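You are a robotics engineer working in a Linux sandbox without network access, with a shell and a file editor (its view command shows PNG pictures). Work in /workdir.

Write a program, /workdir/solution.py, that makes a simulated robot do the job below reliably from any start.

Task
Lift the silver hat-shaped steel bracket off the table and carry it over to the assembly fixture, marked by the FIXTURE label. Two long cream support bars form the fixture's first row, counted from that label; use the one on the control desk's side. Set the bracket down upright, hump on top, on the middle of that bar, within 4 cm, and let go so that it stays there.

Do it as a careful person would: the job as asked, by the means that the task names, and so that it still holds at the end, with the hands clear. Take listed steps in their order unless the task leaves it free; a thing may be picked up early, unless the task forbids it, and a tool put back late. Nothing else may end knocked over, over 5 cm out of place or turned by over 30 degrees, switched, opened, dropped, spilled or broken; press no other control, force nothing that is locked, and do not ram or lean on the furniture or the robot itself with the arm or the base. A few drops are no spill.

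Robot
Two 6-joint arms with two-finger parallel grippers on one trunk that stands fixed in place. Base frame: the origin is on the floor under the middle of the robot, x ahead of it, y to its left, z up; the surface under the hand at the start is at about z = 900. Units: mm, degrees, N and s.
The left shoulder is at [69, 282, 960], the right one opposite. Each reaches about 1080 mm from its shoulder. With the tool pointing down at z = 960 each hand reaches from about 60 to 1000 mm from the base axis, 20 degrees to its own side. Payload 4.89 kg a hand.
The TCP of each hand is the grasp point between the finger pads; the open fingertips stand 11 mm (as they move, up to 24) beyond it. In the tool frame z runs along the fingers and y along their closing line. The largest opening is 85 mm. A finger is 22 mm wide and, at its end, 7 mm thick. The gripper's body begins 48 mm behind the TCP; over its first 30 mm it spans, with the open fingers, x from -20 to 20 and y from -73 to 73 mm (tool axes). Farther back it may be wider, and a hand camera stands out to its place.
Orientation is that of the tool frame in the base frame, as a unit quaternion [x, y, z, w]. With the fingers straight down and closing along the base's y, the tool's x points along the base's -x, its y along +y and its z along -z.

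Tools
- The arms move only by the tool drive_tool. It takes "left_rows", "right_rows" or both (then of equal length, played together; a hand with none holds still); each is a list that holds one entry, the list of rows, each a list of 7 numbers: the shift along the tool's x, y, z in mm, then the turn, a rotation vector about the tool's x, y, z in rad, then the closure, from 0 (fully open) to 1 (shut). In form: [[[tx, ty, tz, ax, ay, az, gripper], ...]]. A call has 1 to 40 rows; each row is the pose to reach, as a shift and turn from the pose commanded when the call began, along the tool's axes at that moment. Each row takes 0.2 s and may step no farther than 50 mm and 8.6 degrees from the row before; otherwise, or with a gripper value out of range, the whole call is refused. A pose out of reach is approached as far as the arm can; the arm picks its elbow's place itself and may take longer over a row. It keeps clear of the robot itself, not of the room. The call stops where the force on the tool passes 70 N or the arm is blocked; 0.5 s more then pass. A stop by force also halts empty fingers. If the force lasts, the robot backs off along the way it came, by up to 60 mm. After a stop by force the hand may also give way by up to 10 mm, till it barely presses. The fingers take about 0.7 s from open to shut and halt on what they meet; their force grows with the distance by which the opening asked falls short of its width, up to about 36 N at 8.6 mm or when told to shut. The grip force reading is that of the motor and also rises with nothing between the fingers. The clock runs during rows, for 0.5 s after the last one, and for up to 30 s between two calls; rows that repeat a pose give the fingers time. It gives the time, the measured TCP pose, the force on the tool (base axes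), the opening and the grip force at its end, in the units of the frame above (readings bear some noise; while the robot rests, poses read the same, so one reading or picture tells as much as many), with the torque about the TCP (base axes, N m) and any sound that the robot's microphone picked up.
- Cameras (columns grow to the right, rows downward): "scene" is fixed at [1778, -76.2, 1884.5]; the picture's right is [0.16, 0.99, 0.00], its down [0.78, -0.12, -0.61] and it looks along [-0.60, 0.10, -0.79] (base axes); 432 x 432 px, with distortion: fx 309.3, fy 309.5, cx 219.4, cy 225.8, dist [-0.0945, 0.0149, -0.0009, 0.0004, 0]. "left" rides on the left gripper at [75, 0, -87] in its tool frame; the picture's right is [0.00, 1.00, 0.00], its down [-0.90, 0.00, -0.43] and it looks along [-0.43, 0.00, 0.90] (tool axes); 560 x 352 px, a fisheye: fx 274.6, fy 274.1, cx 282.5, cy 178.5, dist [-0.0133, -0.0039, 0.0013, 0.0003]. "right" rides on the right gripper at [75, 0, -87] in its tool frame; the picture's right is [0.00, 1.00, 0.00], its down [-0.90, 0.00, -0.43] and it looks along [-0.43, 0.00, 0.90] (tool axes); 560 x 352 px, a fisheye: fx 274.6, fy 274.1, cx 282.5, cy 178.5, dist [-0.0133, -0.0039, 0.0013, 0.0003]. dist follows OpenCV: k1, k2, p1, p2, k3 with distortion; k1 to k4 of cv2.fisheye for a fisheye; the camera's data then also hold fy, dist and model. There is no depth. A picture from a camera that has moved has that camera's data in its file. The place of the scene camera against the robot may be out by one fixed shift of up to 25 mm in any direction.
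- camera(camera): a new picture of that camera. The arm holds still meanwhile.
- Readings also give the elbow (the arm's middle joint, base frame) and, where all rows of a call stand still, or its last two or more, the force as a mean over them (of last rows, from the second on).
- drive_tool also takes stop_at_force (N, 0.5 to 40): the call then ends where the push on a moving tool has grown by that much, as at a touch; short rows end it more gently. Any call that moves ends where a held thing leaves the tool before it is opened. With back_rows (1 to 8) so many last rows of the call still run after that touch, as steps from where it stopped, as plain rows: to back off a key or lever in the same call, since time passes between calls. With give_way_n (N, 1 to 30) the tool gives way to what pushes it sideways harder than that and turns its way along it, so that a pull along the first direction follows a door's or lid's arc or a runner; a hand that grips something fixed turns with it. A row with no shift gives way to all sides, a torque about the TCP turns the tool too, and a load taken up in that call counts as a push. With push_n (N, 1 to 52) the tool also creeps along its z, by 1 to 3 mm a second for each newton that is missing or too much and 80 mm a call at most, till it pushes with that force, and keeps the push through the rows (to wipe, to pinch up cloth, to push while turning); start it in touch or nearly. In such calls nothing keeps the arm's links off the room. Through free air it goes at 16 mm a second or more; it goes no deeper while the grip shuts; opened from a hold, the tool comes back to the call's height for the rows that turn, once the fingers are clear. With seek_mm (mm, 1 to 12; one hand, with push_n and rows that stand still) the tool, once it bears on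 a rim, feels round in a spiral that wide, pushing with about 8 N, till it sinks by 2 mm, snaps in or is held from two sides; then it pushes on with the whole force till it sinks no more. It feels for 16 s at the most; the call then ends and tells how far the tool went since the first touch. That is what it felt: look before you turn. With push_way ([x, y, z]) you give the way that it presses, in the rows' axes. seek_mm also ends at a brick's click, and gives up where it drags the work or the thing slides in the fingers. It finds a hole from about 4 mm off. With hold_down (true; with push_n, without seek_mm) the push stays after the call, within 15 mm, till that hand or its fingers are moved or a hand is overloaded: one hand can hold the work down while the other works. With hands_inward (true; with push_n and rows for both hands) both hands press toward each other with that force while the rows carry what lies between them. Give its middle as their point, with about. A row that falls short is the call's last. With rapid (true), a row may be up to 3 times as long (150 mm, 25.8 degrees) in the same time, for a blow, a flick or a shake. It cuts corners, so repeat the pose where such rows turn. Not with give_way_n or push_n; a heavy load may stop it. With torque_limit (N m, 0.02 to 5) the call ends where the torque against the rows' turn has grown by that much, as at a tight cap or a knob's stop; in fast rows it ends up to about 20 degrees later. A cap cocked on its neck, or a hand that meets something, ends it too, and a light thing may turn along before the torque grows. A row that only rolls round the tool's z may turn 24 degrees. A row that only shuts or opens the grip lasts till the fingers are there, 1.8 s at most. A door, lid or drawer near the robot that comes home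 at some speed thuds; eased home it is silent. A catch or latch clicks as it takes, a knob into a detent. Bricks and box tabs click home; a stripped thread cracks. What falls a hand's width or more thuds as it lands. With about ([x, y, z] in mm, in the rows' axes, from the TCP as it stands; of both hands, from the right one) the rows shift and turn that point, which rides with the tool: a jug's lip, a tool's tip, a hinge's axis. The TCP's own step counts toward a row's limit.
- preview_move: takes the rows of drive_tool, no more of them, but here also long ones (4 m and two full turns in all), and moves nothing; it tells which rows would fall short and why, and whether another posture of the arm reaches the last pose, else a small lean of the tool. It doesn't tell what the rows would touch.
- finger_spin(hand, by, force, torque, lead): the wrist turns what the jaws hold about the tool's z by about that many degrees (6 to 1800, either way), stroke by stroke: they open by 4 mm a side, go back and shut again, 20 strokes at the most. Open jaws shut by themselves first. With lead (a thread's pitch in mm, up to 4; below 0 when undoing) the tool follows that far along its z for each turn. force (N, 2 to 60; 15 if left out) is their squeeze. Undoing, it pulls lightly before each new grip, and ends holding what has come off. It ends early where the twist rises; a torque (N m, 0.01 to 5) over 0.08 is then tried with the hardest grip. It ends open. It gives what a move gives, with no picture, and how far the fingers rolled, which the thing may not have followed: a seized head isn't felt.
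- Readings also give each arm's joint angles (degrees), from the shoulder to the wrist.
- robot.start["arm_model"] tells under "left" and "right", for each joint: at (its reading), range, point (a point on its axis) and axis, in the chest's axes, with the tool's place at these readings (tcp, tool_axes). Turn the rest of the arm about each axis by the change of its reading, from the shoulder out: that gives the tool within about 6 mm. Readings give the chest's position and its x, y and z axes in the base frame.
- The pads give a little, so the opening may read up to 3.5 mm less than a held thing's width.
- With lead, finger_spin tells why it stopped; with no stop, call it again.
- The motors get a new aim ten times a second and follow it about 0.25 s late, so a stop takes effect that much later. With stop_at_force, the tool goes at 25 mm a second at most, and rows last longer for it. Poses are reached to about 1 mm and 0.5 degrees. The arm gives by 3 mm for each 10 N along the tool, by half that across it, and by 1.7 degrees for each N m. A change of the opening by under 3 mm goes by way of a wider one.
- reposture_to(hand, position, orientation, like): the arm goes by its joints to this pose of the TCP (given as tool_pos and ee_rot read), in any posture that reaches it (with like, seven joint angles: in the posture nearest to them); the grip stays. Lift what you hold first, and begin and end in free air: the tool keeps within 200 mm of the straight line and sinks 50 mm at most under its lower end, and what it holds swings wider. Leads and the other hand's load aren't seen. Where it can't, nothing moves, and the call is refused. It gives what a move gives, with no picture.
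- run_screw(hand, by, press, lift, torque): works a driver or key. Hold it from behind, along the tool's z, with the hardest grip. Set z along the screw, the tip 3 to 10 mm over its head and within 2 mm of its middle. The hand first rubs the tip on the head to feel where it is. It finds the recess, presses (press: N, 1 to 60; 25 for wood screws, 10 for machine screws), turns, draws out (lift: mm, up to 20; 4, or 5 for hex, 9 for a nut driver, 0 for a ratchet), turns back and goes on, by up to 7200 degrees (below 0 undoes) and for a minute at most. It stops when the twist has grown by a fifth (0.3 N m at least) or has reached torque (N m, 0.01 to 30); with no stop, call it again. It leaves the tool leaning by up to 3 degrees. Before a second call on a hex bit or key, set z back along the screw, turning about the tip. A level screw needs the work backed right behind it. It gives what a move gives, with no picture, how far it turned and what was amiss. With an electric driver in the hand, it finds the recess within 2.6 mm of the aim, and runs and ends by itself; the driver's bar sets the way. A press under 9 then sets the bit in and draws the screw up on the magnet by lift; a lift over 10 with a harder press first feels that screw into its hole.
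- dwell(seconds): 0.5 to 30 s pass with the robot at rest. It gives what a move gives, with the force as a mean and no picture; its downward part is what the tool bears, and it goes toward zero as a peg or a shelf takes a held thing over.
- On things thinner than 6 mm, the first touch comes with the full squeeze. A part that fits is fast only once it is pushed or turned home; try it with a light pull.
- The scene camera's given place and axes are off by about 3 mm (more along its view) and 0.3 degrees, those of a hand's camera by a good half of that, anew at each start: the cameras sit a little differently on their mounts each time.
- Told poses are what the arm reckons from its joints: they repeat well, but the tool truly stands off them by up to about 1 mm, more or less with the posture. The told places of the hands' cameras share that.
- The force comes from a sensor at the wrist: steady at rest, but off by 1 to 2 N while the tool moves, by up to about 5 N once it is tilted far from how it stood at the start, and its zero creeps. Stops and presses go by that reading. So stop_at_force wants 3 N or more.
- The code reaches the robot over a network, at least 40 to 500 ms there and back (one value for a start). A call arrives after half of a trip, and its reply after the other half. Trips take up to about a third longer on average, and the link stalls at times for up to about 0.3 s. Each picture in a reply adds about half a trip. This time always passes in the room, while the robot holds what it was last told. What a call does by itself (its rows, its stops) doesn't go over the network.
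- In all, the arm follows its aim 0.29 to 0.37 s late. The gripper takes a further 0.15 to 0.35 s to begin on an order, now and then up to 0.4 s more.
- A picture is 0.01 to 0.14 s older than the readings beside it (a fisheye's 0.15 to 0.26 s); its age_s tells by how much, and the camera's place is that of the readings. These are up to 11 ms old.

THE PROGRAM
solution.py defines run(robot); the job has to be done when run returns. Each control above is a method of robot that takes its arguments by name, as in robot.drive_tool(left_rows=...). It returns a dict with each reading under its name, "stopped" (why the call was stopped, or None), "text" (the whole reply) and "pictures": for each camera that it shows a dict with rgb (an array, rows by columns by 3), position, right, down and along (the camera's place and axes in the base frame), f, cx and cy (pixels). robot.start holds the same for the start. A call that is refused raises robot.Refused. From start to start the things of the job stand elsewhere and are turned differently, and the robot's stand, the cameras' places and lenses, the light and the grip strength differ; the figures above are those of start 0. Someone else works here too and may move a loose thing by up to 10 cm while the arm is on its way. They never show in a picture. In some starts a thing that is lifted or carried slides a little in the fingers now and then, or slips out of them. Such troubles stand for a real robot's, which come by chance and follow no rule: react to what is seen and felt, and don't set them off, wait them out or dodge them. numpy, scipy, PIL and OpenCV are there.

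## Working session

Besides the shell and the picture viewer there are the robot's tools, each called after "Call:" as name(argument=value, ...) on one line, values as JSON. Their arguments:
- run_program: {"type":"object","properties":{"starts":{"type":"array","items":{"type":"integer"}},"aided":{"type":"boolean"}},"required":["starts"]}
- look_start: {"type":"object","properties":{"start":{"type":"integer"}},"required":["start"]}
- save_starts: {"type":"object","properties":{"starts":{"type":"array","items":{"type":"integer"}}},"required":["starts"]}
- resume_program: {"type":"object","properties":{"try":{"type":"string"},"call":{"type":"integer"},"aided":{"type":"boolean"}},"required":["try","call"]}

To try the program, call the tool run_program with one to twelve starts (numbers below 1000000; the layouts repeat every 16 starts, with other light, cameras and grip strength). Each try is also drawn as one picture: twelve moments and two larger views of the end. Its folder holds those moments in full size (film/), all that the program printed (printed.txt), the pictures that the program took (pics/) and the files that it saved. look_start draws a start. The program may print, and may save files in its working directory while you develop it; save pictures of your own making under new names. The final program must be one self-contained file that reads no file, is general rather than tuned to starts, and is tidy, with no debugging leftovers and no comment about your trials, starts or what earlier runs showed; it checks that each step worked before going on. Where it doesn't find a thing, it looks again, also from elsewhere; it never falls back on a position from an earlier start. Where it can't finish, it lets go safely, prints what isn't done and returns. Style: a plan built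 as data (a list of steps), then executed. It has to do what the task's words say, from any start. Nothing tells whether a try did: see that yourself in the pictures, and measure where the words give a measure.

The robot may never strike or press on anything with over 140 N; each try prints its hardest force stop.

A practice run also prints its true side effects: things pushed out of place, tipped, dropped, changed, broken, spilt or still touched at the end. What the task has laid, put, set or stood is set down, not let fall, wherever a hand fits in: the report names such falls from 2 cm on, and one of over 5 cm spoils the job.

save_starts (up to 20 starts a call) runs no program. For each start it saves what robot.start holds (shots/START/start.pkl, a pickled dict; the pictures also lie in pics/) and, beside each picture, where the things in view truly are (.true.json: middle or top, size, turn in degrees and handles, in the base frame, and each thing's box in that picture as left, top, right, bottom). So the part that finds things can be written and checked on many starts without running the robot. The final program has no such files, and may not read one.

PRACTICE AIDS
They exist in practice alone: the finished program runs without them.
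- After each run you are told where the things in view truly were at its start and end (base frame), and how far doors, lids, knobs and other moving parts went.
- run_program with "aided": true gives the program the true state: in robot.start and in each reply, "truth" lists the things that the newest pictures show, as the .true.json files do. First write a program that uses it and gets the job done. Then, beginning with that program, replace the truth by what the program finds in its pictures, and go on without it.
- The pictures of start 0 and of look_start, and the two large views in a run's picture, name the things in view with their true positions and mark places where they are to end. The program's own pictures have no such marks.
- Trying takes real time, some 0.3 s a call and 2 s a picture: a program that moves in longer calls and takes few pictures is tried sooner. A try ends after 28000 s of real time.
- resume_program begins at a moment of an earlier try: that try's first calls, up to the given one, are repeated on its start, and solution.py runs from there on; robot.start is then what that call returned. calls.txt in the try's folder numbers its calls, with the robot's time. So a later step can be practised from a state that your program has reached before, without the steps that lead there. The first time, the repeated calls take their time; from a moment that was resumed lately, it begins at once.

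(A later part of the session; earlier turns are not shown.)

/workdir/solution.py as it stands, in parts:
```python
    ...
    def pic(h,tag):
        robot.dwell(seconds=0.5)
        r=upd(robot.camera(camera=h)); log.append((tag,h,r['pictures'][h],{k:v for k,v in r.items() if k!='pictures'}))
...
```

View /workdir/a.png

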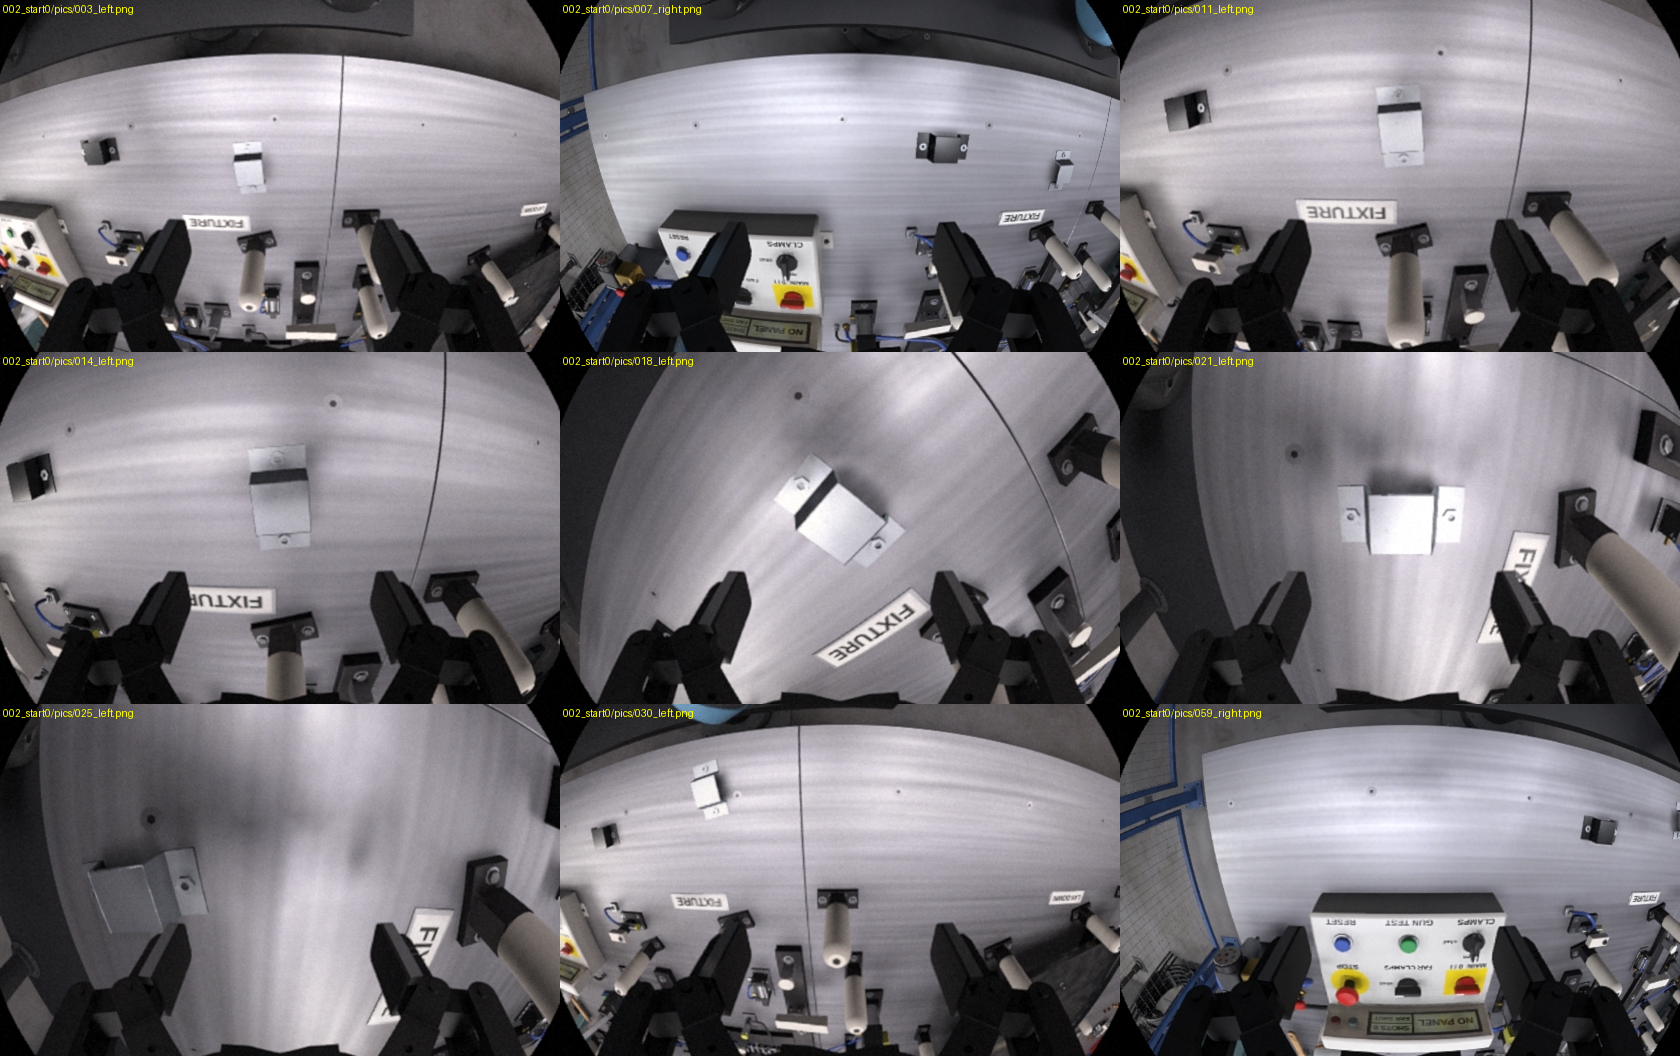

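View /workdir/b.png

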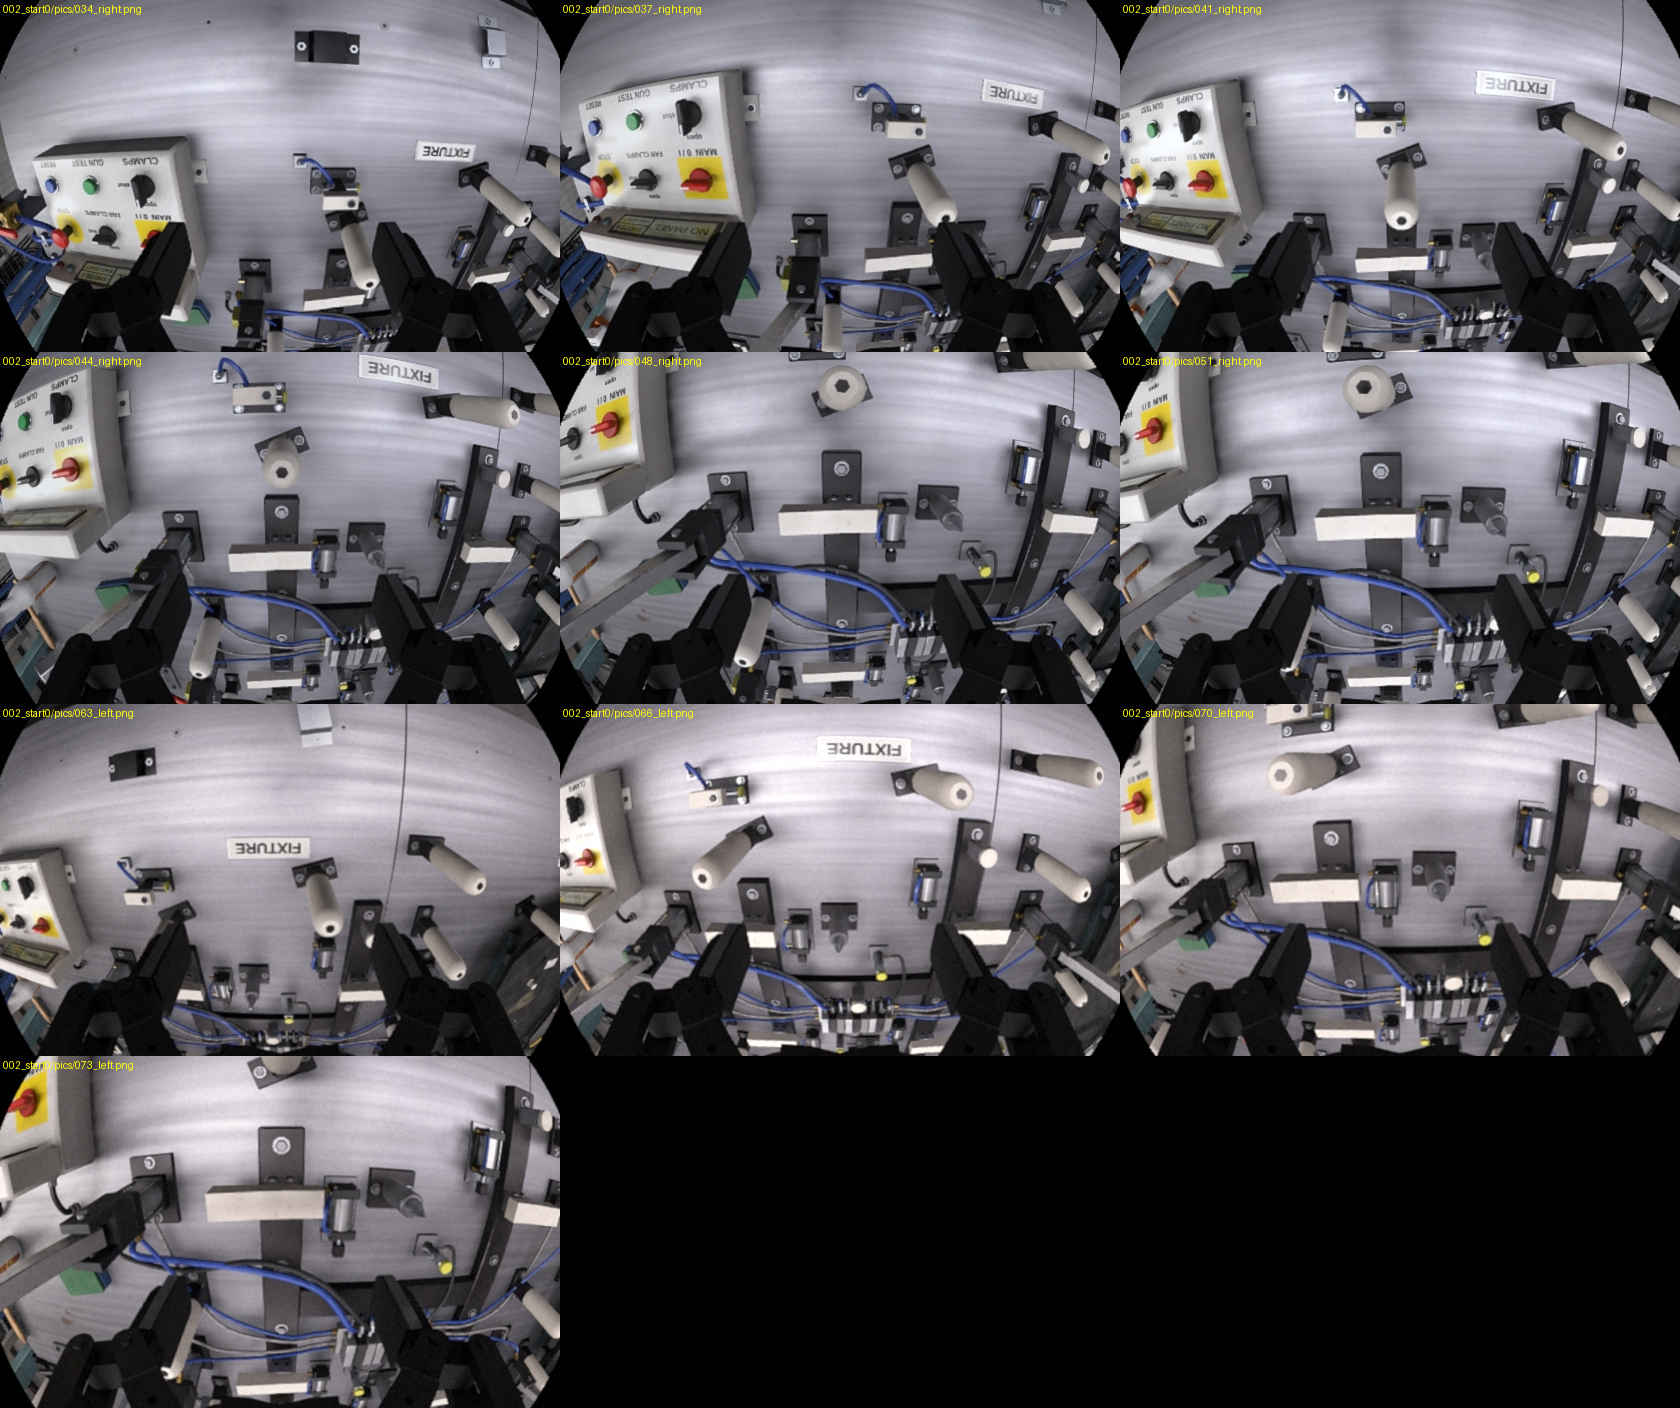

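```bash
cd /workdir; cat > cam.py <<'E'
import numpy as np, cv2, json, glob
from PIL import Image
def load(path):
    d=json.load(open(path.replace('.png','.json')))
    for k in ['position','right','down','along','dist']: d[k]=np.array(d[k],float)
    d['rgb']=np.array(Image.open(path).convert('RGB')); return d
def project(pic,P):
    d=np.asarray(P,float)-pic['position']
    x,y,z=d@pic['right'],d@pic['down'],d@pic['along']
    k=pic['dist']
    if pic['model']=='fisheye':
        r=np.maximum(np.hypot(x,y),1e-9); t=np.arctan2(r,z); t2=t*t
        s=t*(1+t2*(k[0]+t2*(k[1]+t2*(k[2]+t2*k[3]))))/r
        u,v=x*s,y*s
    else:
        x,y=x/z,y/z; r2=x*x+y*y; g=1+r2*(k[0]+r2*(k[1]+r2*k[4]))
        u=x*g+2*k[2]*x*y+k[3]*(r2+2*x*x); v=y*g+k[2]*(r2+2*y*y)+2*k[3]*x*y
    return np.stack([pic['cx']+pic['f']*u,pic['cy']+pic['fy']*v],-1)
def ray(pic,uv):
    uv=np.asarray(uv,float); x=(uv[...,0]-pic['cx'])/pic['f']; y=(uv[...,1]-pic['cy'])/pic['fy']
    k=pic['dist']; r=np.maximum(np.hypot(x,y),1e-9); t=r.copy()
    for _ in range(8):
        t2=t*t; t=r/(1+t2*(k[0]+t2*(k[1]+t2*(k[2]+t2*k[3]))))
    s=np.sin(t)/r
    return (x*s)[...,None]*pic['right']+(y*s)[...,None]*pic['down']+np.cos(t)[...,None]*pic['along']
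def hit(pic,uv,z):
    d=ray(pic,uv); return pic['position']+d*((z-pic['position'][2])/d[...,2])[...,None]
def tri(obs):
    A=np.zeros((3,3));b=np.zeros(3)
    for p,uv in obs:
        d=ray(p,uv);M=np.eye(3)-np.outer(d,d);A+=M;b+=M@p['position']
    return np.linalg.solve(A,b)
def ortho(pic,x0,x1,y0,y1,z,res):
    X,Y=np.meshgrid(np.arange(x0,x1,res),np.arange(y0,y1,res),indexing='ij')
    uv=project(pic,np.stack([X,Y,np.full_like(X,z,dtype=float)],-1)).astype(np.float32)
    return cv2.remap(pic['rgb'],uv[...,0],uv[...,1],cv2.INTER_CUBIC)
E
python3 - <<'E'
from cam import *
P='runs/002_start0/pics/'
ims=[]
for f in ['073_left','070_left','048_right','044_right']:
    o=ortho(load(P+f+'.png'),735,815,-70,90,970,0.2).copy()
    for x in range(735,815,10): cv2.line(o,(0,int((x-735)*5)),(15,int((x-735)*5)),(255,0,0)); cv2.putText(o,str(x),(16,int((x-735)*5)+4),0,.35,(255,255,0))
    for y in range(-70,90,10): cv2.line(o,(int((y+70)*5),0),(int((y+70)*5),15),(255,0,0)); cv2.putText(o,str(y),(int((y+70)*5)-8,26),0,.35,(255,255,0))
    cv2.rectangle(o,(int((10-50+70)*5),int((775-12.5-735)*5)),(int((10+50+70)*5),int((775+12.5-735)*5)),(0,255,0))
    ims.append(o)
Image.fromarray(np.vstack([np.hstack(ims[:2]),np.hstack(ims[2:])])).save('a.png')
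ims=[]
for f,z in [('021_left',922),('021_left',902),('018_left',922),('018_left',902)]:
    p=load(P+f+'.png')
    U,V=np.meshgrid(np.arange(-60,60,.15),np.arange(-40,40,.15)); a=np.radians(5)
    uv=project(p,np.stack([400+U*np.cos(a)-V*np.sin(a),250+U*np.sin(a)+V*np.cos(a),0*U+z],-1)).astype(np.float32)
    o=cv2.remap(p['rgb'],uv[...,0],uv[...,1],cv2.INTER_CUBIC)
    for u in range(-55,60,5): cv2.line(o,(int((u+60)/.15),0),(int((u+60)/.15),60),(255,0,0)); cv2.putText(o,str(u),(int((u+60)/.15)-8,72),0,.35,(255,255,0))
    for v in range(-35,40,5): cv2.line(o,(0,int((v+40)/.15)),(40,int((v+40)/.15)),(255,0,0)); cv2.putText(o,str(v),(42,int((v+40)/.15)+4),0,.35,(255,255,0))
    ims.append(o)
Image.fromarray(np.vstack([np.hstack(ims[:2]),np.hstack(ims[2:])])).save('b.png')
L=lambda f:load(P+f+'.png')
print('post0',tri([(L('044_right'),(281,472-352)),(L('041_right'),(1401-1120,220)),(L('070_left'),(1281-1120,775-704)),(L('066_left'),(703-560,878-704)),(L('048_right'),(842-560,386-352))]))
print('post1',tri([(L('044_right'),(514,414-352)),(L('066_left'),(961-560,795-704)),(L('063_left'),(329,927-704))]))
print('post2',tri([(L('066_left'),(1099-560,775-704)),(L('063_left'),(478,885-704))]))
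print('sensor',tri([(L('044_right'),(266,395-352)),(L('041_right'),(1387-1120,131)),(L('066_left'),(713-560,798-704))]))
print('cone',tri([(L('073_left'),(420,1215-1056)),(L('070_left'),(1440-1120,899-704)),(L('048_right'),(960-560,531-352))]))
E
```

```text
post0 [ 628.53675552    8.86530244 1059.80085971]
post1 [ 546.9704186   251.97275247 1061.80178962]
post2 [ 496.07669157  440.23440867 1061.41574734]
sensor [559.30731914  -7.69956116 979.24742378]
cone [770.3272241  141.82410905 994.59933127]
```

View /workdir/a.png

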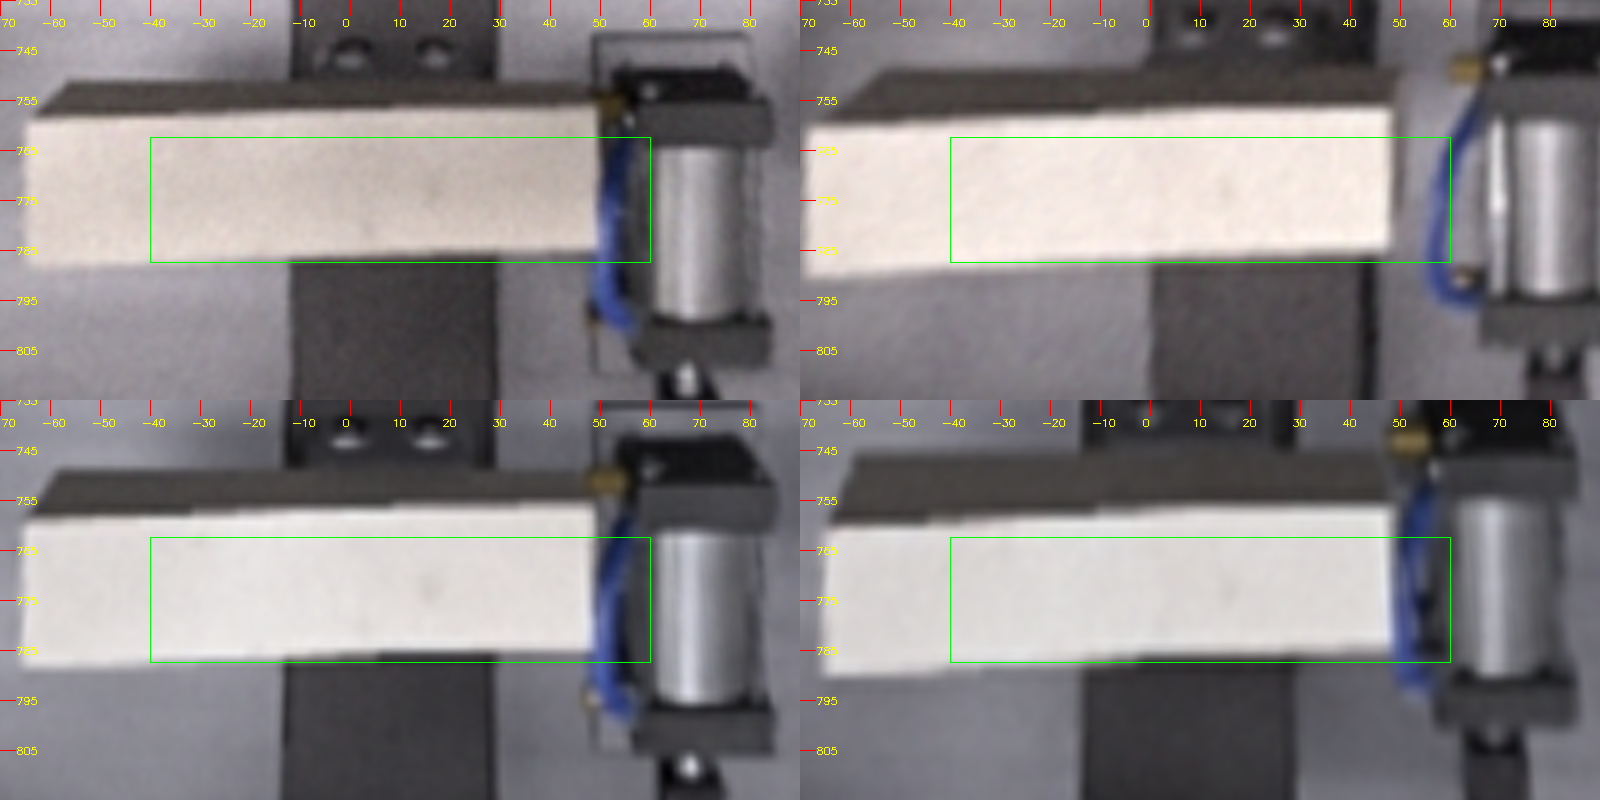

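View /workdir/b.png

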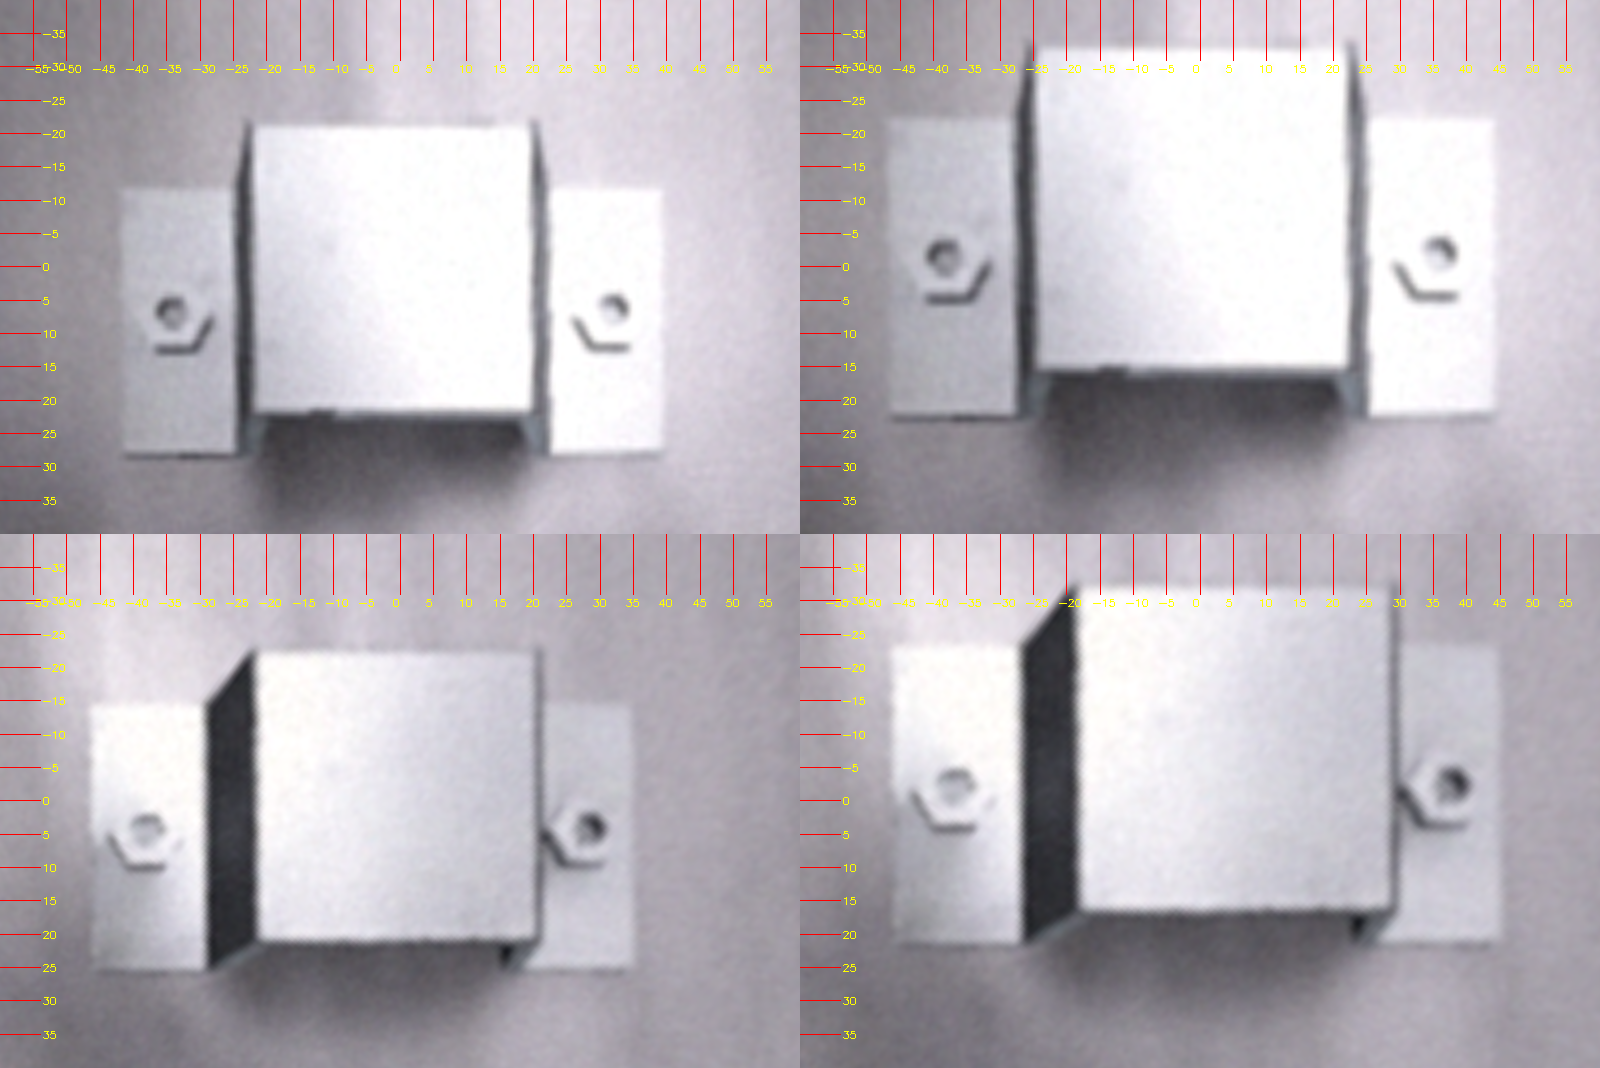

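```bash
cd /workdir; cat > solution.py <<'E'
import numpy as np, pickle, time
from scipy.spatial.transform import Rotation as Rot
DOWN=np.diag([-1.,1,-1])
def ori(yaw,lean=0,roll=0): return Rot.from_euler('x',roll,degrees=True).as_matrix()@Rot.from_euler('z',yaw,degrees=True).as_matrix()@Rot.from_euler('y',-lean,degrees=True).as_matrix()@DOWN
def run(robot):
    st=dict(robot.start); log=[]; T={}
    def upd(r):
        st.update(r)
        for t in r.get('truth',[]): T[t['name']]=t
        return r
    upd(robot.start)
    def rows(h,p,R,g,n=None,step=40):
        p0=np.array(st[h+'_tool_pos']);R0=Rot.from_quat(st[h+'_ee_rot']).as_matrix()
        d=R0.T@(np.array(p)-p0); w=Rot.from_matrix(R0.T@R).as_rotvec()
        m=int(max(1,np.ceil(np.linalg.norm(d)/step),np.ceil(np.degrees(np.linalg.norm(w))/8)))
        n=n or m
        return [[*(d*(i/n)),*(w*(i/n)),g] for i in range(1,n+1)],m
    def go(h,p,R,g=0,step=40,hold=0,**k):
        rr=rows(h,p,R,g,step=step)[0]; rr=rr+[rr[-1]]*hold
        r=upd(robot.drive_tool(**{h+'_rows':[rr]},**k))
        b=T['silver hat bracket']
        print(r['clock'],h,np.round(p),'->',r[h+'_tool_pos'],r['stopped'],'gap',r[h+'_finger_gap'],r[h+'_grasp_force'],r[h+'_wrist_force'],'B',b['centre'],b['yaw'],b['tilt'],[ (k,v) for k,v in r.items() if 'sound' in k or 'hear' in k])
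        return r
    def both(pl,Rl,pr,Rr):
        n=max(rows('left',pl,Rl,0)[1],rows('right',pr,Rr,0)[1])
        r=upd(robot.drive_tool(left_rows=[rows('left',pl,Rl,0,n)[0]],right_rows=[rows('right',pr,Rr,0,n)[0]]))
        print(r['clock'],'both',r['left_tool_pos'],r['right_tool_pos'],r['stopped'])
    def pic(h,tag):
        r=upd(robot.camera(camera=h)); log.append((tag,h,r['pictures'][h],{k:v for k,v in r.items() if k!='pictures'},dict(T)))
    try:
        both([560,220,1240],ori(0,20),[560,-160,1240],ori(0,20)); pic('left','fix'); pic('right','fix')
        both([300,220,1220],ori(0),[300,-200,1220],ori(0)); pic('left','survey'); pic('right','survey')
        F=np.array(T['assembly fixture']['top']); bar=F+[-300,-186,5]
        h='left' if np.hypot(*(bar[:2]+[0,21]-[60,420]))<np.hypot(*(bar[:2]+[0,21]-[60,-420])) else 'right'
        o='right' if h=='left' else 'left'; s=1 if h=='left' else -1
        go(o,[330,-s*480,1240],ori(0))
        go(h,bar+[-90,0,190],ori(0,10)); pic(h,'bar')
        go(h,bar+[-90,90*s,190],ori(0,10)); pic(h,'bar')
        def br():
            b=T['silver hat bracket']; y=(b['yaw']+90)%180-90
            return np.array(b['centre'][:2]),y
        c,y=br(); go(h,[*c,1130],ori(y)); pic(h,'high')
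        for _ in range(4):
            c,y=br(); go(h,[*c,1020],ori(y),.22); pic(h,'mid')
            if np.linalg.norm(br()[0]-c)>3: continue
            go(h,[*c,960],ori(y),.22); pic(h,'low')
            if np.linalg.norm(br()[0]-c)>3: go(h,[*c,1020],ori(y),.22); continue
            go(h,[*c,926],ori(y),.22,stop_at_force=8); pic(h,'at')
            if np.linalg.norm(br()[0]-c)>3: go(h,[*c,1020],ori(y),.22); continue
            break
        go(h,[*c,926],ori(y),1,hold=3); pic(h,'grip')
        def carry(p,R,**k):
            r=go(h,p,R,1,**k); pic(h,'held')
            if r[h+'_finger_gap']<35:
                print(r['text']); robot.dwell(seconds=1); pic(h,'lost'); go(h,st[h+'_tool_pos'],R,0,hold=3); pic(h,'lost'); pic('scene','lost'); print(T['silver hat bracket']); raise StopIteration
        carry([*c,1115],ori(y))
        carry([*((c+bar[:2])/2),1115],ori((y-90)/2))
        carry([*bar[:2],1115],ori(-90))
        Rp=ori(-90,0,-5); n=-Rp[:,2]
        carry(bar+n*50,Rp)
        go(h,bar+n*10,Rp,1,stop_at_force=4,step=3); pic(h,'down')
        p=np.array(st[h+'_tool_pos'])
        go(h,p,Rp,.22,hold=3); pic(h,'open')
        go(h,p+n*50,Rp,.22); pic(h,'placed')
        go(h,p+n*110,Rp,0); pic(h,'placed')
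        go(h,bar+[-90,0,190],ori(0,10)); pic(h,'placed')
        print(T['silver hat bracket'],bar)
    except StopIteration: pass
    pickle.dump(log,open('log.pkl','wb'))
E
```

```text
(no output)
```

Call:
run_program(starts=[0,1,3], aided=true)

```text
start 0: the program ran to its end; ended at 50 s after 39 calls; force stops 0; side effects: none; picture: runs/003_start0/film.png
truly, at the start (base frame, mm): silver hat bracket middle [400.0, 250.0, 911.0], turned 5.0 degrees; assembly fixture top [1070.0, 180.0, 970.0], turned -90.0 degrees; fixture clamp switch middle [533.0, -290.0, 988.0], turned to 0.0 degrees (shut 0.0, open 90.0); black hat bracket middle [360.0, -37.0, 911.0], turned -90.0 degrees; main switch middle [625.0, -290.0, 988.0], turned to 90.0 degrees (shut 0.0, open 90.0); front right clamp arm middle [770.0, -182.0, 1136.0], turned to 115.0 degrees (shut 0.0, open 115.0); gun test button middle [533.0, -390.0, 983.0], slid to -0.0 (shut 0.0, open 4.0); far clamp switch middle [625.0, -390.0, 988.0], turned to 90.0 degrees (shut 0.0, open 90.0); front left clamp arm middle [770.0, 542.0, 1136.0], turned to 115.0 degrees (shut 0.0, open 115.0); reset button middle [533.0, -490.0, 983.0], slid to -0.0 (shut 0.0, open 4.0); emergency stop button middle [625.0, -490.0, 1001.0], slid to 0.0 (shut 0.0, open 8.0)
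truly, at the end (base frame, mm): silver hat bracket middle [770.0, -5.0, 987.0], turned -90.0 degrees; assembly fixture top [1070.0, 180.0, 970.0], turned -90.0 degrees; front right clamp arm middle [770.0, -182.0, 1136.0], turned to 115.0 degrees (shut 0.0, open 115.0); air valve lever middle [580.0, -591.0, 1069.0], turned to 90.0 degrees (shut 0.0, open 90.0); reset button middle [533.0, -490.0, 983.0], slid to -0.0 (shut 0.0, open 4.0); main switch middle [625.0, -290.0, 988.0], turned to 90.0 degrees (shut 0.0, open 90.0); gun test button middle [533.0, -390.0, 983.0], slid to -0.0 (shut 0.0, open 4.0); fixture clamp switch middle [533.0, -290.0, 988.0], turned to 0.0 degrees (shut 0.0, open 90.0); emergency stop button middle [625.0, -490.0, 1001.0], slid to 0.0 (shut 0.0, open 8.0); far clamp switch middle [625.0, -390.0, 988.0], turned to 90.0 degrees (shut 0.0, open 90.0); black hat bracket middle [360.0, -37.0, 911.0], turned -90.0 degrees; middle right clamp arm middle [1070.0, -182.0, 1136.0], turned to 115.0 degrees (shut 0.0, open 115.0)
truly, parts that move: fixture clamp switch turns from 0 (shut) to 90 (open) degrees: 0 at the start, 0 to 0 on the way, 0 at the end; main switch turns from 0 (shut) to 90 (open) degrees: 90 at the start, 90 to 90 on the way, 90 at the end; front right clamp arm turns from 0 (shut) to 115 (open) degrees: 115 at the start, 115 to 115 on the way, 115 at the end; gun test button slides from 0 (shut) to 4 (open) mm: -0 at the start, -0 to -0 on the way, -0 at the end; far clamp switch turns from 0 (shut) to 90 (open) degrees: 90 at the start, 90 to 90 on the way, 90 at the end; front left clamp arm turns from 0 (shut) to 115 (open) degrees: 115 at the start, 115 to 115 on the way, 115 at the end; reset button slides from 0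 (shut) to 4 (open) mm: -0 at the start, -0 to -0 on the way, -0 at the end; emergency stop button slides from 0 (shut) to 8 (open) mm: 0 at the start, 0 to 0 on the way, 0 at the end
4.9 both [300.2, 220.5, 1218.0] [299.5, -199.7, 1219.0] None
8.4 right [ 330 -480 1240] -> [329.9, -479.7, 1239.3] None gap 85.2 0.0 [-0.3, 0.7, -0.9] B [400.0, 250.0, 911.0] 5.0 0 []
12.0 left [ 680.   -6. 1165.] -> [680.1, -5.3, 1165.2] None gap 85.2 0.1 [-0.2, 0.6, -1.0] B [400.0, 250.0, 911.0] 5.0 0 []
14.0 left [ 680.   84. 1165.] -> [679.6, 84.3, 1165.6] None gap 85.2 0.1 [0.6, -0.2, -0.9] B [400.0, 250.0, 911.0] 5.0 0 []
17.2 left [ 400.  250. 1130.] -> [400.6, 249.0, 1129.2] None gap 85.2 0.1 [0.6, 0.2, -0.2] B [400.0, 250.0, 911.0] 5.0 0 []
19.2 left [ 400.  250. 1020.] -> [399.1, 250.2, 1020.1] None gap 66.3 0.0 [-0.2, -0.1, -0.6] B [400.0, 250.0, 911.0] 5.0 0 []
21.0 left [400. 250. 960.] -> [399.7, 250.0, 959.9] None gap 66.3 0.1 [1.4, -0.1, 0.3] B [400.0, 250.0, 911.0] 5.0 0 []
23.7 left [400. 250. 926.] -> [400.1, 250.1, 926.3] None gap 66.3 0.1 [0.5, -0.2, -0.3] B [400.0, 250.0, 911.0] 5.0 0 []
26.6 left [400. 250. 926.] -> [400.3, 250.0, 926.5] None gap 43.7 35.3 [-0.5, 0.1, 2.6] B [400.0, 250.0, 911.0] 5.0 0 []
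29.0 left [ 400.  250. 1115.] -> [400.6, 250.0, 1114.0] None gap 43.7 35.8 [0.7, 0.5, -1.5] B [400.0, 250.0, 1099.0] 5.0 0 []
31.6 left [ 585.  122. 1115.] -> [585.1, 120.6, 1114.2] None gap 43.7 36.2 [0.0, 0.3, -1.4] B [585.0, 121.0, 1099.0] -43.0 1 []
34.3 left [ 770.   -6. 1115.] -> [768.2, -5.7, 1114.8] None gap 43.7 35.4 [0.6, 0.2, -1.5] B [768.0, -6.0, 1100.0] -90.0 0 []
36.3 left [ 770.   -2. 1025.] -> [770.4, -1.7, 1025.9] None gap 43.7 35.6 [1.1, 0.2, -0.3] B [770.0, -3.0, 1011.0] -90.0 5 []
39.6 left [770.  -5. 985.] -> [770.2, -3.8, 1002.3] stopped in row 10 (left hand): the force on the tool changed by as much as was asked; the commanded pose now lies on the row's line, as far along as the tool got gap 43.7 35.6 [0.5, 0.6, -0.5] B [770.0, -5.0, 987.0] -90.0 5 []
41.8 left [ 770.   -4. 1002.] -> [770.1, -3.8, 1002.3] None gap 66.7 0.1 [0.9, 0.2, -0.7] B [770.0, -5.0, 987.0] -90.0 5 []
43.6 left [7.700e+02 1.000e+00 1.052e+03] -> [770.5, 1.1, 1052.0] None gap 66.7 0.0 [0.6, -0.1, -0.1] B [770.0, -5.0, 987.0] -90.0 5 []
45.4 left [ 770.    6. 1112.] -> [769.5, 5.8, 1111.8] None gap 85.2 0.1 [0.0, 0.3, -0.1] B [770.0, -5.0, 987.0] -90.0 5 []
49.2 left [ 680.   -6. 1165.] -> [681.0, -6.3, 1165.4] None gap 85.2 0.1 [0.5, 0.4, -1.6] B [770.0, -5.0, 987.0] -90.0 5 []
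{'name': 'silver hat bracket', 'centre': [770.0, -5.0, 987.0], 'size': [90.0, 44.0, 22.0], 'yaw': -90.0, 'tilt': 5, 'foot_top_z': [972.0, 1002.0]} [770.  -6. 975.]

start 1: the program ran to its end; ended at 36 s after 30 calls; force stops 0; side effects: none; picture: runs/003_start1/film.png
truly, at the start (base frame, mm): silver hat bracket middle [297.0, 197.0, 911.0], turned -76.0 degrees; assembly fixture top [1070.0, 180.0, 970.0], turned -90.0 degrees; black hat bracket middle [360.0, -60.0, 911.0], turned -90.0 degrees; fixture clamp switch middle [533.0, -290.0, 988.0], turned to 0.0 degrees (shut 0.0, open 90.0); front left clamp arm middle [770.0, 542.0, 1136.0], turned to 115.0 degrees (shut 0.0, open 115.0); main switch middle [625.0, -290.0, 988.0], turned to 90.0 degrees (shut 0.0, open 90.0); front right clamp arm middle [770.0, -182.0, 1136.0], turned to 115.0 degrees (shut 0.0, open 115.0); gun test button middle [533.0, -390.0, 983.0], slid to -0.0 (shut 0.0, open 4.0)
truly, at the end (base frame, mm): silver hat bracket middle [370.0, 167.0, 911.0], turned -78.0 degrees; assembly fixture top [1070.0, 180.0, 970.0], turned -90.0 degrees; black hat bracket middle [360.0, -60.0, 911.0], turned -90.0 degrees; air valve lever middle [580.0, -591.0, 1069.0], turned to 90.0 degrees (shut 0.0, open 90.0); reset button middle [533.0, -490.0, 983.0], slid to -0.0 (shut 0.0, open 4.0); gun test button middle [533.0, -390.0, 983.0], slid to -0.0 (shut 0.0, open 4.0); fixture clamp switch middle [533.0, -290.0, 988.0], turned to 0.0 degrees (shut 0.0, open 90.0); emergency stop button middle [625.0, -490.0, 1001.0], slid to 0.0 (shut 0.0, open 8.0); front right clamp arm middle [770.0, -182.0, 1136.0], turned to 115.0 degrees (shut 0.0, open 115.0);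 far clamp switch middle [625.0, -390.0, 988.0], turned to 90.0 degrees (shut 0.0, open 90.0); main switch middle [625.0, -290.0, 988.0], turned to 90.0 degrees (shut 0.0, open 90.0)
truly, parts that move: fixture clamp switch turns from 0 (shut) to 90 (open) degrees: 0 at the start, 0 to 0 on the way, 0 at the end; front left clamp arm turns from 0 (shut) to 115 (open) degrees: 115 at the start, 115 to 115 on the way, 115 at the end; main switch turns from 0 (shut) to 90 (open) degrees: 90 at the start, 90 to 90 on the way, 90 at the end; front right clamp arm turns from 0 (shut) to 115 (open) degrees: 115 at the start, 115 to 115 on the way, 115 at the end; gun test button slides from 0 (shut) to 4 (open) mm: -0 at the start, -0 to -0 on the way, -0 at the end; far clamp switch turns from 0 (shut) to 90 (open) degrees: 90 at the start, 90 to 90 on the way, 90 at the end; emergency stop button slides from 0 (shut) to 8 (open) mm: 0 at the start, 0 to 0 on the way, 0 at the end; reset button slides from 0 (shut) to 4 (open) mm: -0 at the start, -0 to -0 on the way, -0 at the end
, 1240.9] None gap 85.2 0.0 [-0.3, 0.1, -0.5] B [297.0, 197.0, 911.0] -76.0 0 []
11.3 left [ 680.   -6. 1165.] -> [678.6, -7.6, 1164.8] None gap 85.2 0.1 [0.1, -0.2, -1.0] B [297.0, 197.0, 911.0] -76.0 0 []
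13.3 left [ 680.   84. 1165.] -> [680.1, 84.1, 1164.3] None gap 85.2 0.0 [0.2, -0.7, -0.6] B [297.0, 197.0, 911.0] -76.0 0 []
17.0 left [ 297.  197. 1130.] -> [296.8, 197.7, 1131.3] None gap 85.2 0.0 [0.6, -0.1, 0.3] B [297.0, 197.0, 911.0] -76.0 0 []
18.8 left [ 297.  197. 1020.] -> [296.8, 197.2, 1020.1] None gap 66.4 0.1 [0.3, -0.4, 0.3] B [297.0, 197.0, 911.0] -76.0 0 []
20.4 left [297. 197. 960.] -> [297.8, 196.8, 959.9] None gap 66.4 0.0 [0.4, -0.2, 0.4] B [297.0, 197.0, 911.0] -76.0 0 []
23.3 left [297. 197. 926.] -> [296.5, 196.5, 925.9] None gap 66.4 0.1 [0.4, 0.4, 0.6] B [297.0, 197.0, 911.0] -76.0 0 []
26.0 left [297. 197. 926.] -> [297.1, 197.2, 926.0] None gap 43.6 34.0 [0.0, -0.2, 0.5] B [297.0, 197.0, 911.0] -76.0 0 []
28.3 left [ 297.  197. 1115.] -> [296.7, 197.6, 1114.3] None gap 43.6 34.5 [0.2, -0.1, -1.3] B [297.0, 197.0, 1099.0] -76.0 0 []
30.9 left [ 534.   96. 1115.] -> [503.7, 106.8, 1118.3] stopped in row 7 (left hand): the held thing left the tool; the commanded pose is now the measured one gap 0.0 22.4 [-1.2, -0.1, 0.4] B [370.0, 167.0, 911.0] -78.0 0 [('heard', 'thud')]
clock: 30.9
left_tool_pos: [503.7, 106.8, 1118.3]
left_ee_rot: [0.659, 0.752, 0.0, 0.001]
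left_wrist_force: [-1.2, -0.1, 0.4]
left_ft_torque: [0.07, -0.14, 0.02]
left_finger_gap: 0.0
left_grasp_force: 22.4
left_joint angles: [20.9, 4.7, 0.0, 88.8, 93.6, 90.0, -61.5]
left_elbow: [91.0, 400.9, 1384.1]
right_tool_pos: [328.3, -480.1, 1241.8]
right_ee_rot: [0.001, 1.0, -0.002, -0.003]
right_wrist_force: [-1.4, 0.1, -0.5]
right_ft_torque: [0.01, -0.17, -0.02]
right_finger_gap: 85.2
right_grasp_force: 0.0
right_joint angles: [-41.3, -30.5, 0.0, 96.8, 66.1, 90.3, -41.3]
right_elbow: [-98.0, -272.1, 1326.1]
left joints allow a turn about the tool's z of: [110.0, -230.0]
chest position: [-0.3, 0.1, 960.1]
chest axes: [[1.0, -0.0005, 0.001], [0.0005, 1.0, -0.0003], [-0.001, 0.0003, 1.0]]
heard: thud
stopped in row 7 (left hand): the held thing left the tool; the commanded pose is now the measured one
35.1 left [ 504.  107. 1118.] -> [501.6, 108.4, 1117.2] None gap 84.8 0.2 [0.5, -0.3, -0.2] B [370.0, 167.0, 911.0] -78.0 0 []
{'name': 'silver hat bracket', 'centre': [370.0, 167.0, 911.0], 'size': [90.0, 44.0, 22.0], 'yaw': -78.0, 'tilt': 0, 'foot_top_z': [900.0, 922.0]}

start 3: the program ran to its end; ended at 55 s after 28 calls; force stops 0; side effects: pressed on main table with the arm or base; picture: runs/003_start3/film.png
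truly, at the start (base frame, mm): silver hat bracket middle [303.0, -37.0, 911.0], turned -115.0 degrees; assembly fixture top [1020.0, 130.0, 970.0], turned -90.0 degrees; fixture clamp switch middle [483.0, -340.0, 988.0], turned to 0.0 degrees (shut 0.0, open 90.0); front right clamp arm middle [720.0, -232.0, 1136.0], turned to 115.0 degrees (shut 0.0, open 115.0); main switch middle [575.0, -340.0, 988.0], turned to 90.0 degrees (shut 0.0, open 90.0); black hat bracket middle [310.0, -237.0, 911.0], turned -90.0 degrees; gun test button middle [483.0, -440.0, 983.0], slid to -0.0 (shut 0.0, open 4.0); front left clamp arm middle [720.0, 492.0, 1136.0], turned to 115.0 degrees (shut 0.0, open 115.0); far clamp switch middle [575.0, -440.0, 988.0], turned to 90.0 degrees (shut 0.0, open 90.0); reset button middle [483.0, -540.0, 983.0], slid to -0.0 (shut 0.0, open 4.0); emergency stop button middle [575.0, -540.0, 1001.0], slid to 0.0 (shut 0.0, open 8.0)
truly, at the end (base frame, mm): silver hat bracket middle [289.0, -35.0, 911.0], turned -115.0 degrees; assembly fixture top [1020.0, 130.0, 970.0], turned -90.0 degrees; black hat bracket middle [310.0, -237.0, 911.0], turned -90.0 degrees; fixture clamp switch middle [483.0, -340.0, 988.0], turned to 0.0 degrees (shut 0.0, open 90.0); main switch middle [575.0, -340.0, 988.0], turned to 90.0 degrees (shut 0.0, open 90.0); front left clamp arm middle [720.0, 492.0, 1136.0], turned to 115.0 degrees (shut 0.0, open 115.0)
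truly, parts that move: fixture clamp switch turns from 0 (shut) to 90 (open) degrees: 0 at the start, 0 to 0 on the way, 0 at the end; front right clamp arm turns from 0 (shut) to 115 (open) degrees: 115 at the start, 115 to 115 on the way, 115 at the end; main switch turns from 0 (shut) to 90 (open) degrees: 90 at the start, 90 to 90 on the way, 90 at the end; gun test button slides from 0 (shut) to 4 (open) mm: -0 at the start, -0 to -0 on the way, -0 at the end; front left clamp arm turns from 0 (shut) to 115 (open) degrees: 115 at the start, 115 to 115 on the way, 115 at the end; far clamp switch turns from 0 (shut) to 90 (open) degrees: 90 at the start, 90 to 90 on the way, 90 at the end; reset button slides from 0 (shut) to 4 (open) mm: -0 at the start, -0 to -0 on the way, -0 at the end; emergency stop button slides from 0 (shut) to 8 (open) mm: 0 at the start, 0 to 0 on the way, 0 at the end
 in row 7 (left hand): the arm was blocked (upper arm on something outside); the commanded pose is now the measured one gap 85.3 0.1 [0.3, -0.5, 0.0] B [303.0, -37.0, 911.0] -115.0 0 []
19.4 right [ 303.  -37. 1130.] -> [621.2, -147.3, 1165.7] stopped in row 2 (left hand): the arm was blocked (upper arm on something outside); the commanded pose is now the measured one gap 85.3 0.0 [-0.3, -0.4, -0.1] B [303.0, -37.0, 911.0] -115.0 0 []
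21.5 right [ 303.  -37. 1020.] -> [620.8, -147.6, 1164.7] stopped in row 2 (left hand): the arm was blocked (upper arm on something outside); the commanded pose is now the measured one gap 66.3 0.1 [-0.3, -0.5, 0.2] B [303.0, -37.0, 911.0] -115.0 0 []
23.5 right [303. -37. 960.] -> [617.5, -146.9, 1162.6] stopped in row 2 (left hand): the arm was blocked (upper arm on something outside); the commanded pose is now the measured one gap 66.3 0.2 [-0.3, -0.9, 0.2] B [303.0, -37.0, 911.0] -115.0 0 []
41.6 right [303. -37. 926.] -> [304.8, -35.4, 927.0] None gap 68.9 1.6 [-0.4, 1.6, 4.9] B [302.0, -39.0, 911.0] -113.0 0 []
44.1 right [303. -37. 926.] -> [303.2, -37.6, 927.3] None gap 28.9 25.2 [-0.6, -2.2, 8.1] B [290.0, -35.0, 911.0] -115.0 0 []
47.7 right [ 303.  -37. 1115.] -> [303.9, -36.1, 1111.7] None gap 28.9 24.8 [-0.2, -0.4, -0.8] B [289.0, -35.0, 911.0] -115.0 0 []
clock: 47.7
left_tool_pos: [315.3, 371.1, 1233.7]
left_ee_rot: [0.003, 1.0, -0.003, 0.008]
left_wrist_force: [-0.2, -0.1, -0.4]
left_ft_torque: [0.03, -0.04, -0.01]
left_finger_gap: 85.3
left_grasp_force: 0.1
left_joint angles: [-20.7, -34.0, 0.1, 99.6, 66.4, 89.4, -21.0]
left_elbow: [-160.0, 329.0, 1312.1]
right_tool_pos: [303.9, -36.1, 1111.7]
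right_ee_rot: [-0.536, 0.844, 0.002, -0.001]
right_wrist_force: [-0.2, -0.4, -0.8]
right_ft_torque: [0.04, -0.04, -0.03]
right_finger_gap: 28.9
right_grasp_force: 24.8
right_joint angles: [40.2, -7.5, 0.0, 101.5, 93.9, 89.8, -24.6]
right_elbow: [13.1, -449.9, 1381.1]
right joints allow a turn about the tool's z of: [200.0, -150.0]
the left upper arm leant on something, up to 66 N
chest position: [-0.8, -0.0, 959.9]
chest axes: [[1.0, 0.0, 0.001], [0.0, 1.0, 0.0], [-0.001, 0.0, 1.0]]
hardest press of base, trunk or arm so far: 192 N
stops so far: 6
53.4 right [ 304.  -36. 1112.] -> [304.9, -36.6, 1111.6] None gap 85.3 0.1 [0.1, -0.4, -0.6] B [289.0, -35.0, 911.0] -115.0 0 []
{'name': 'silver hat bracket', 'centre': [289.0, -35.0, 911.0], 'size': [90.0, 44.0, 22.0], 'yaw': -115.0, 'tilt': 0, 'foot_top_z': [900.0, 922.0]}
```

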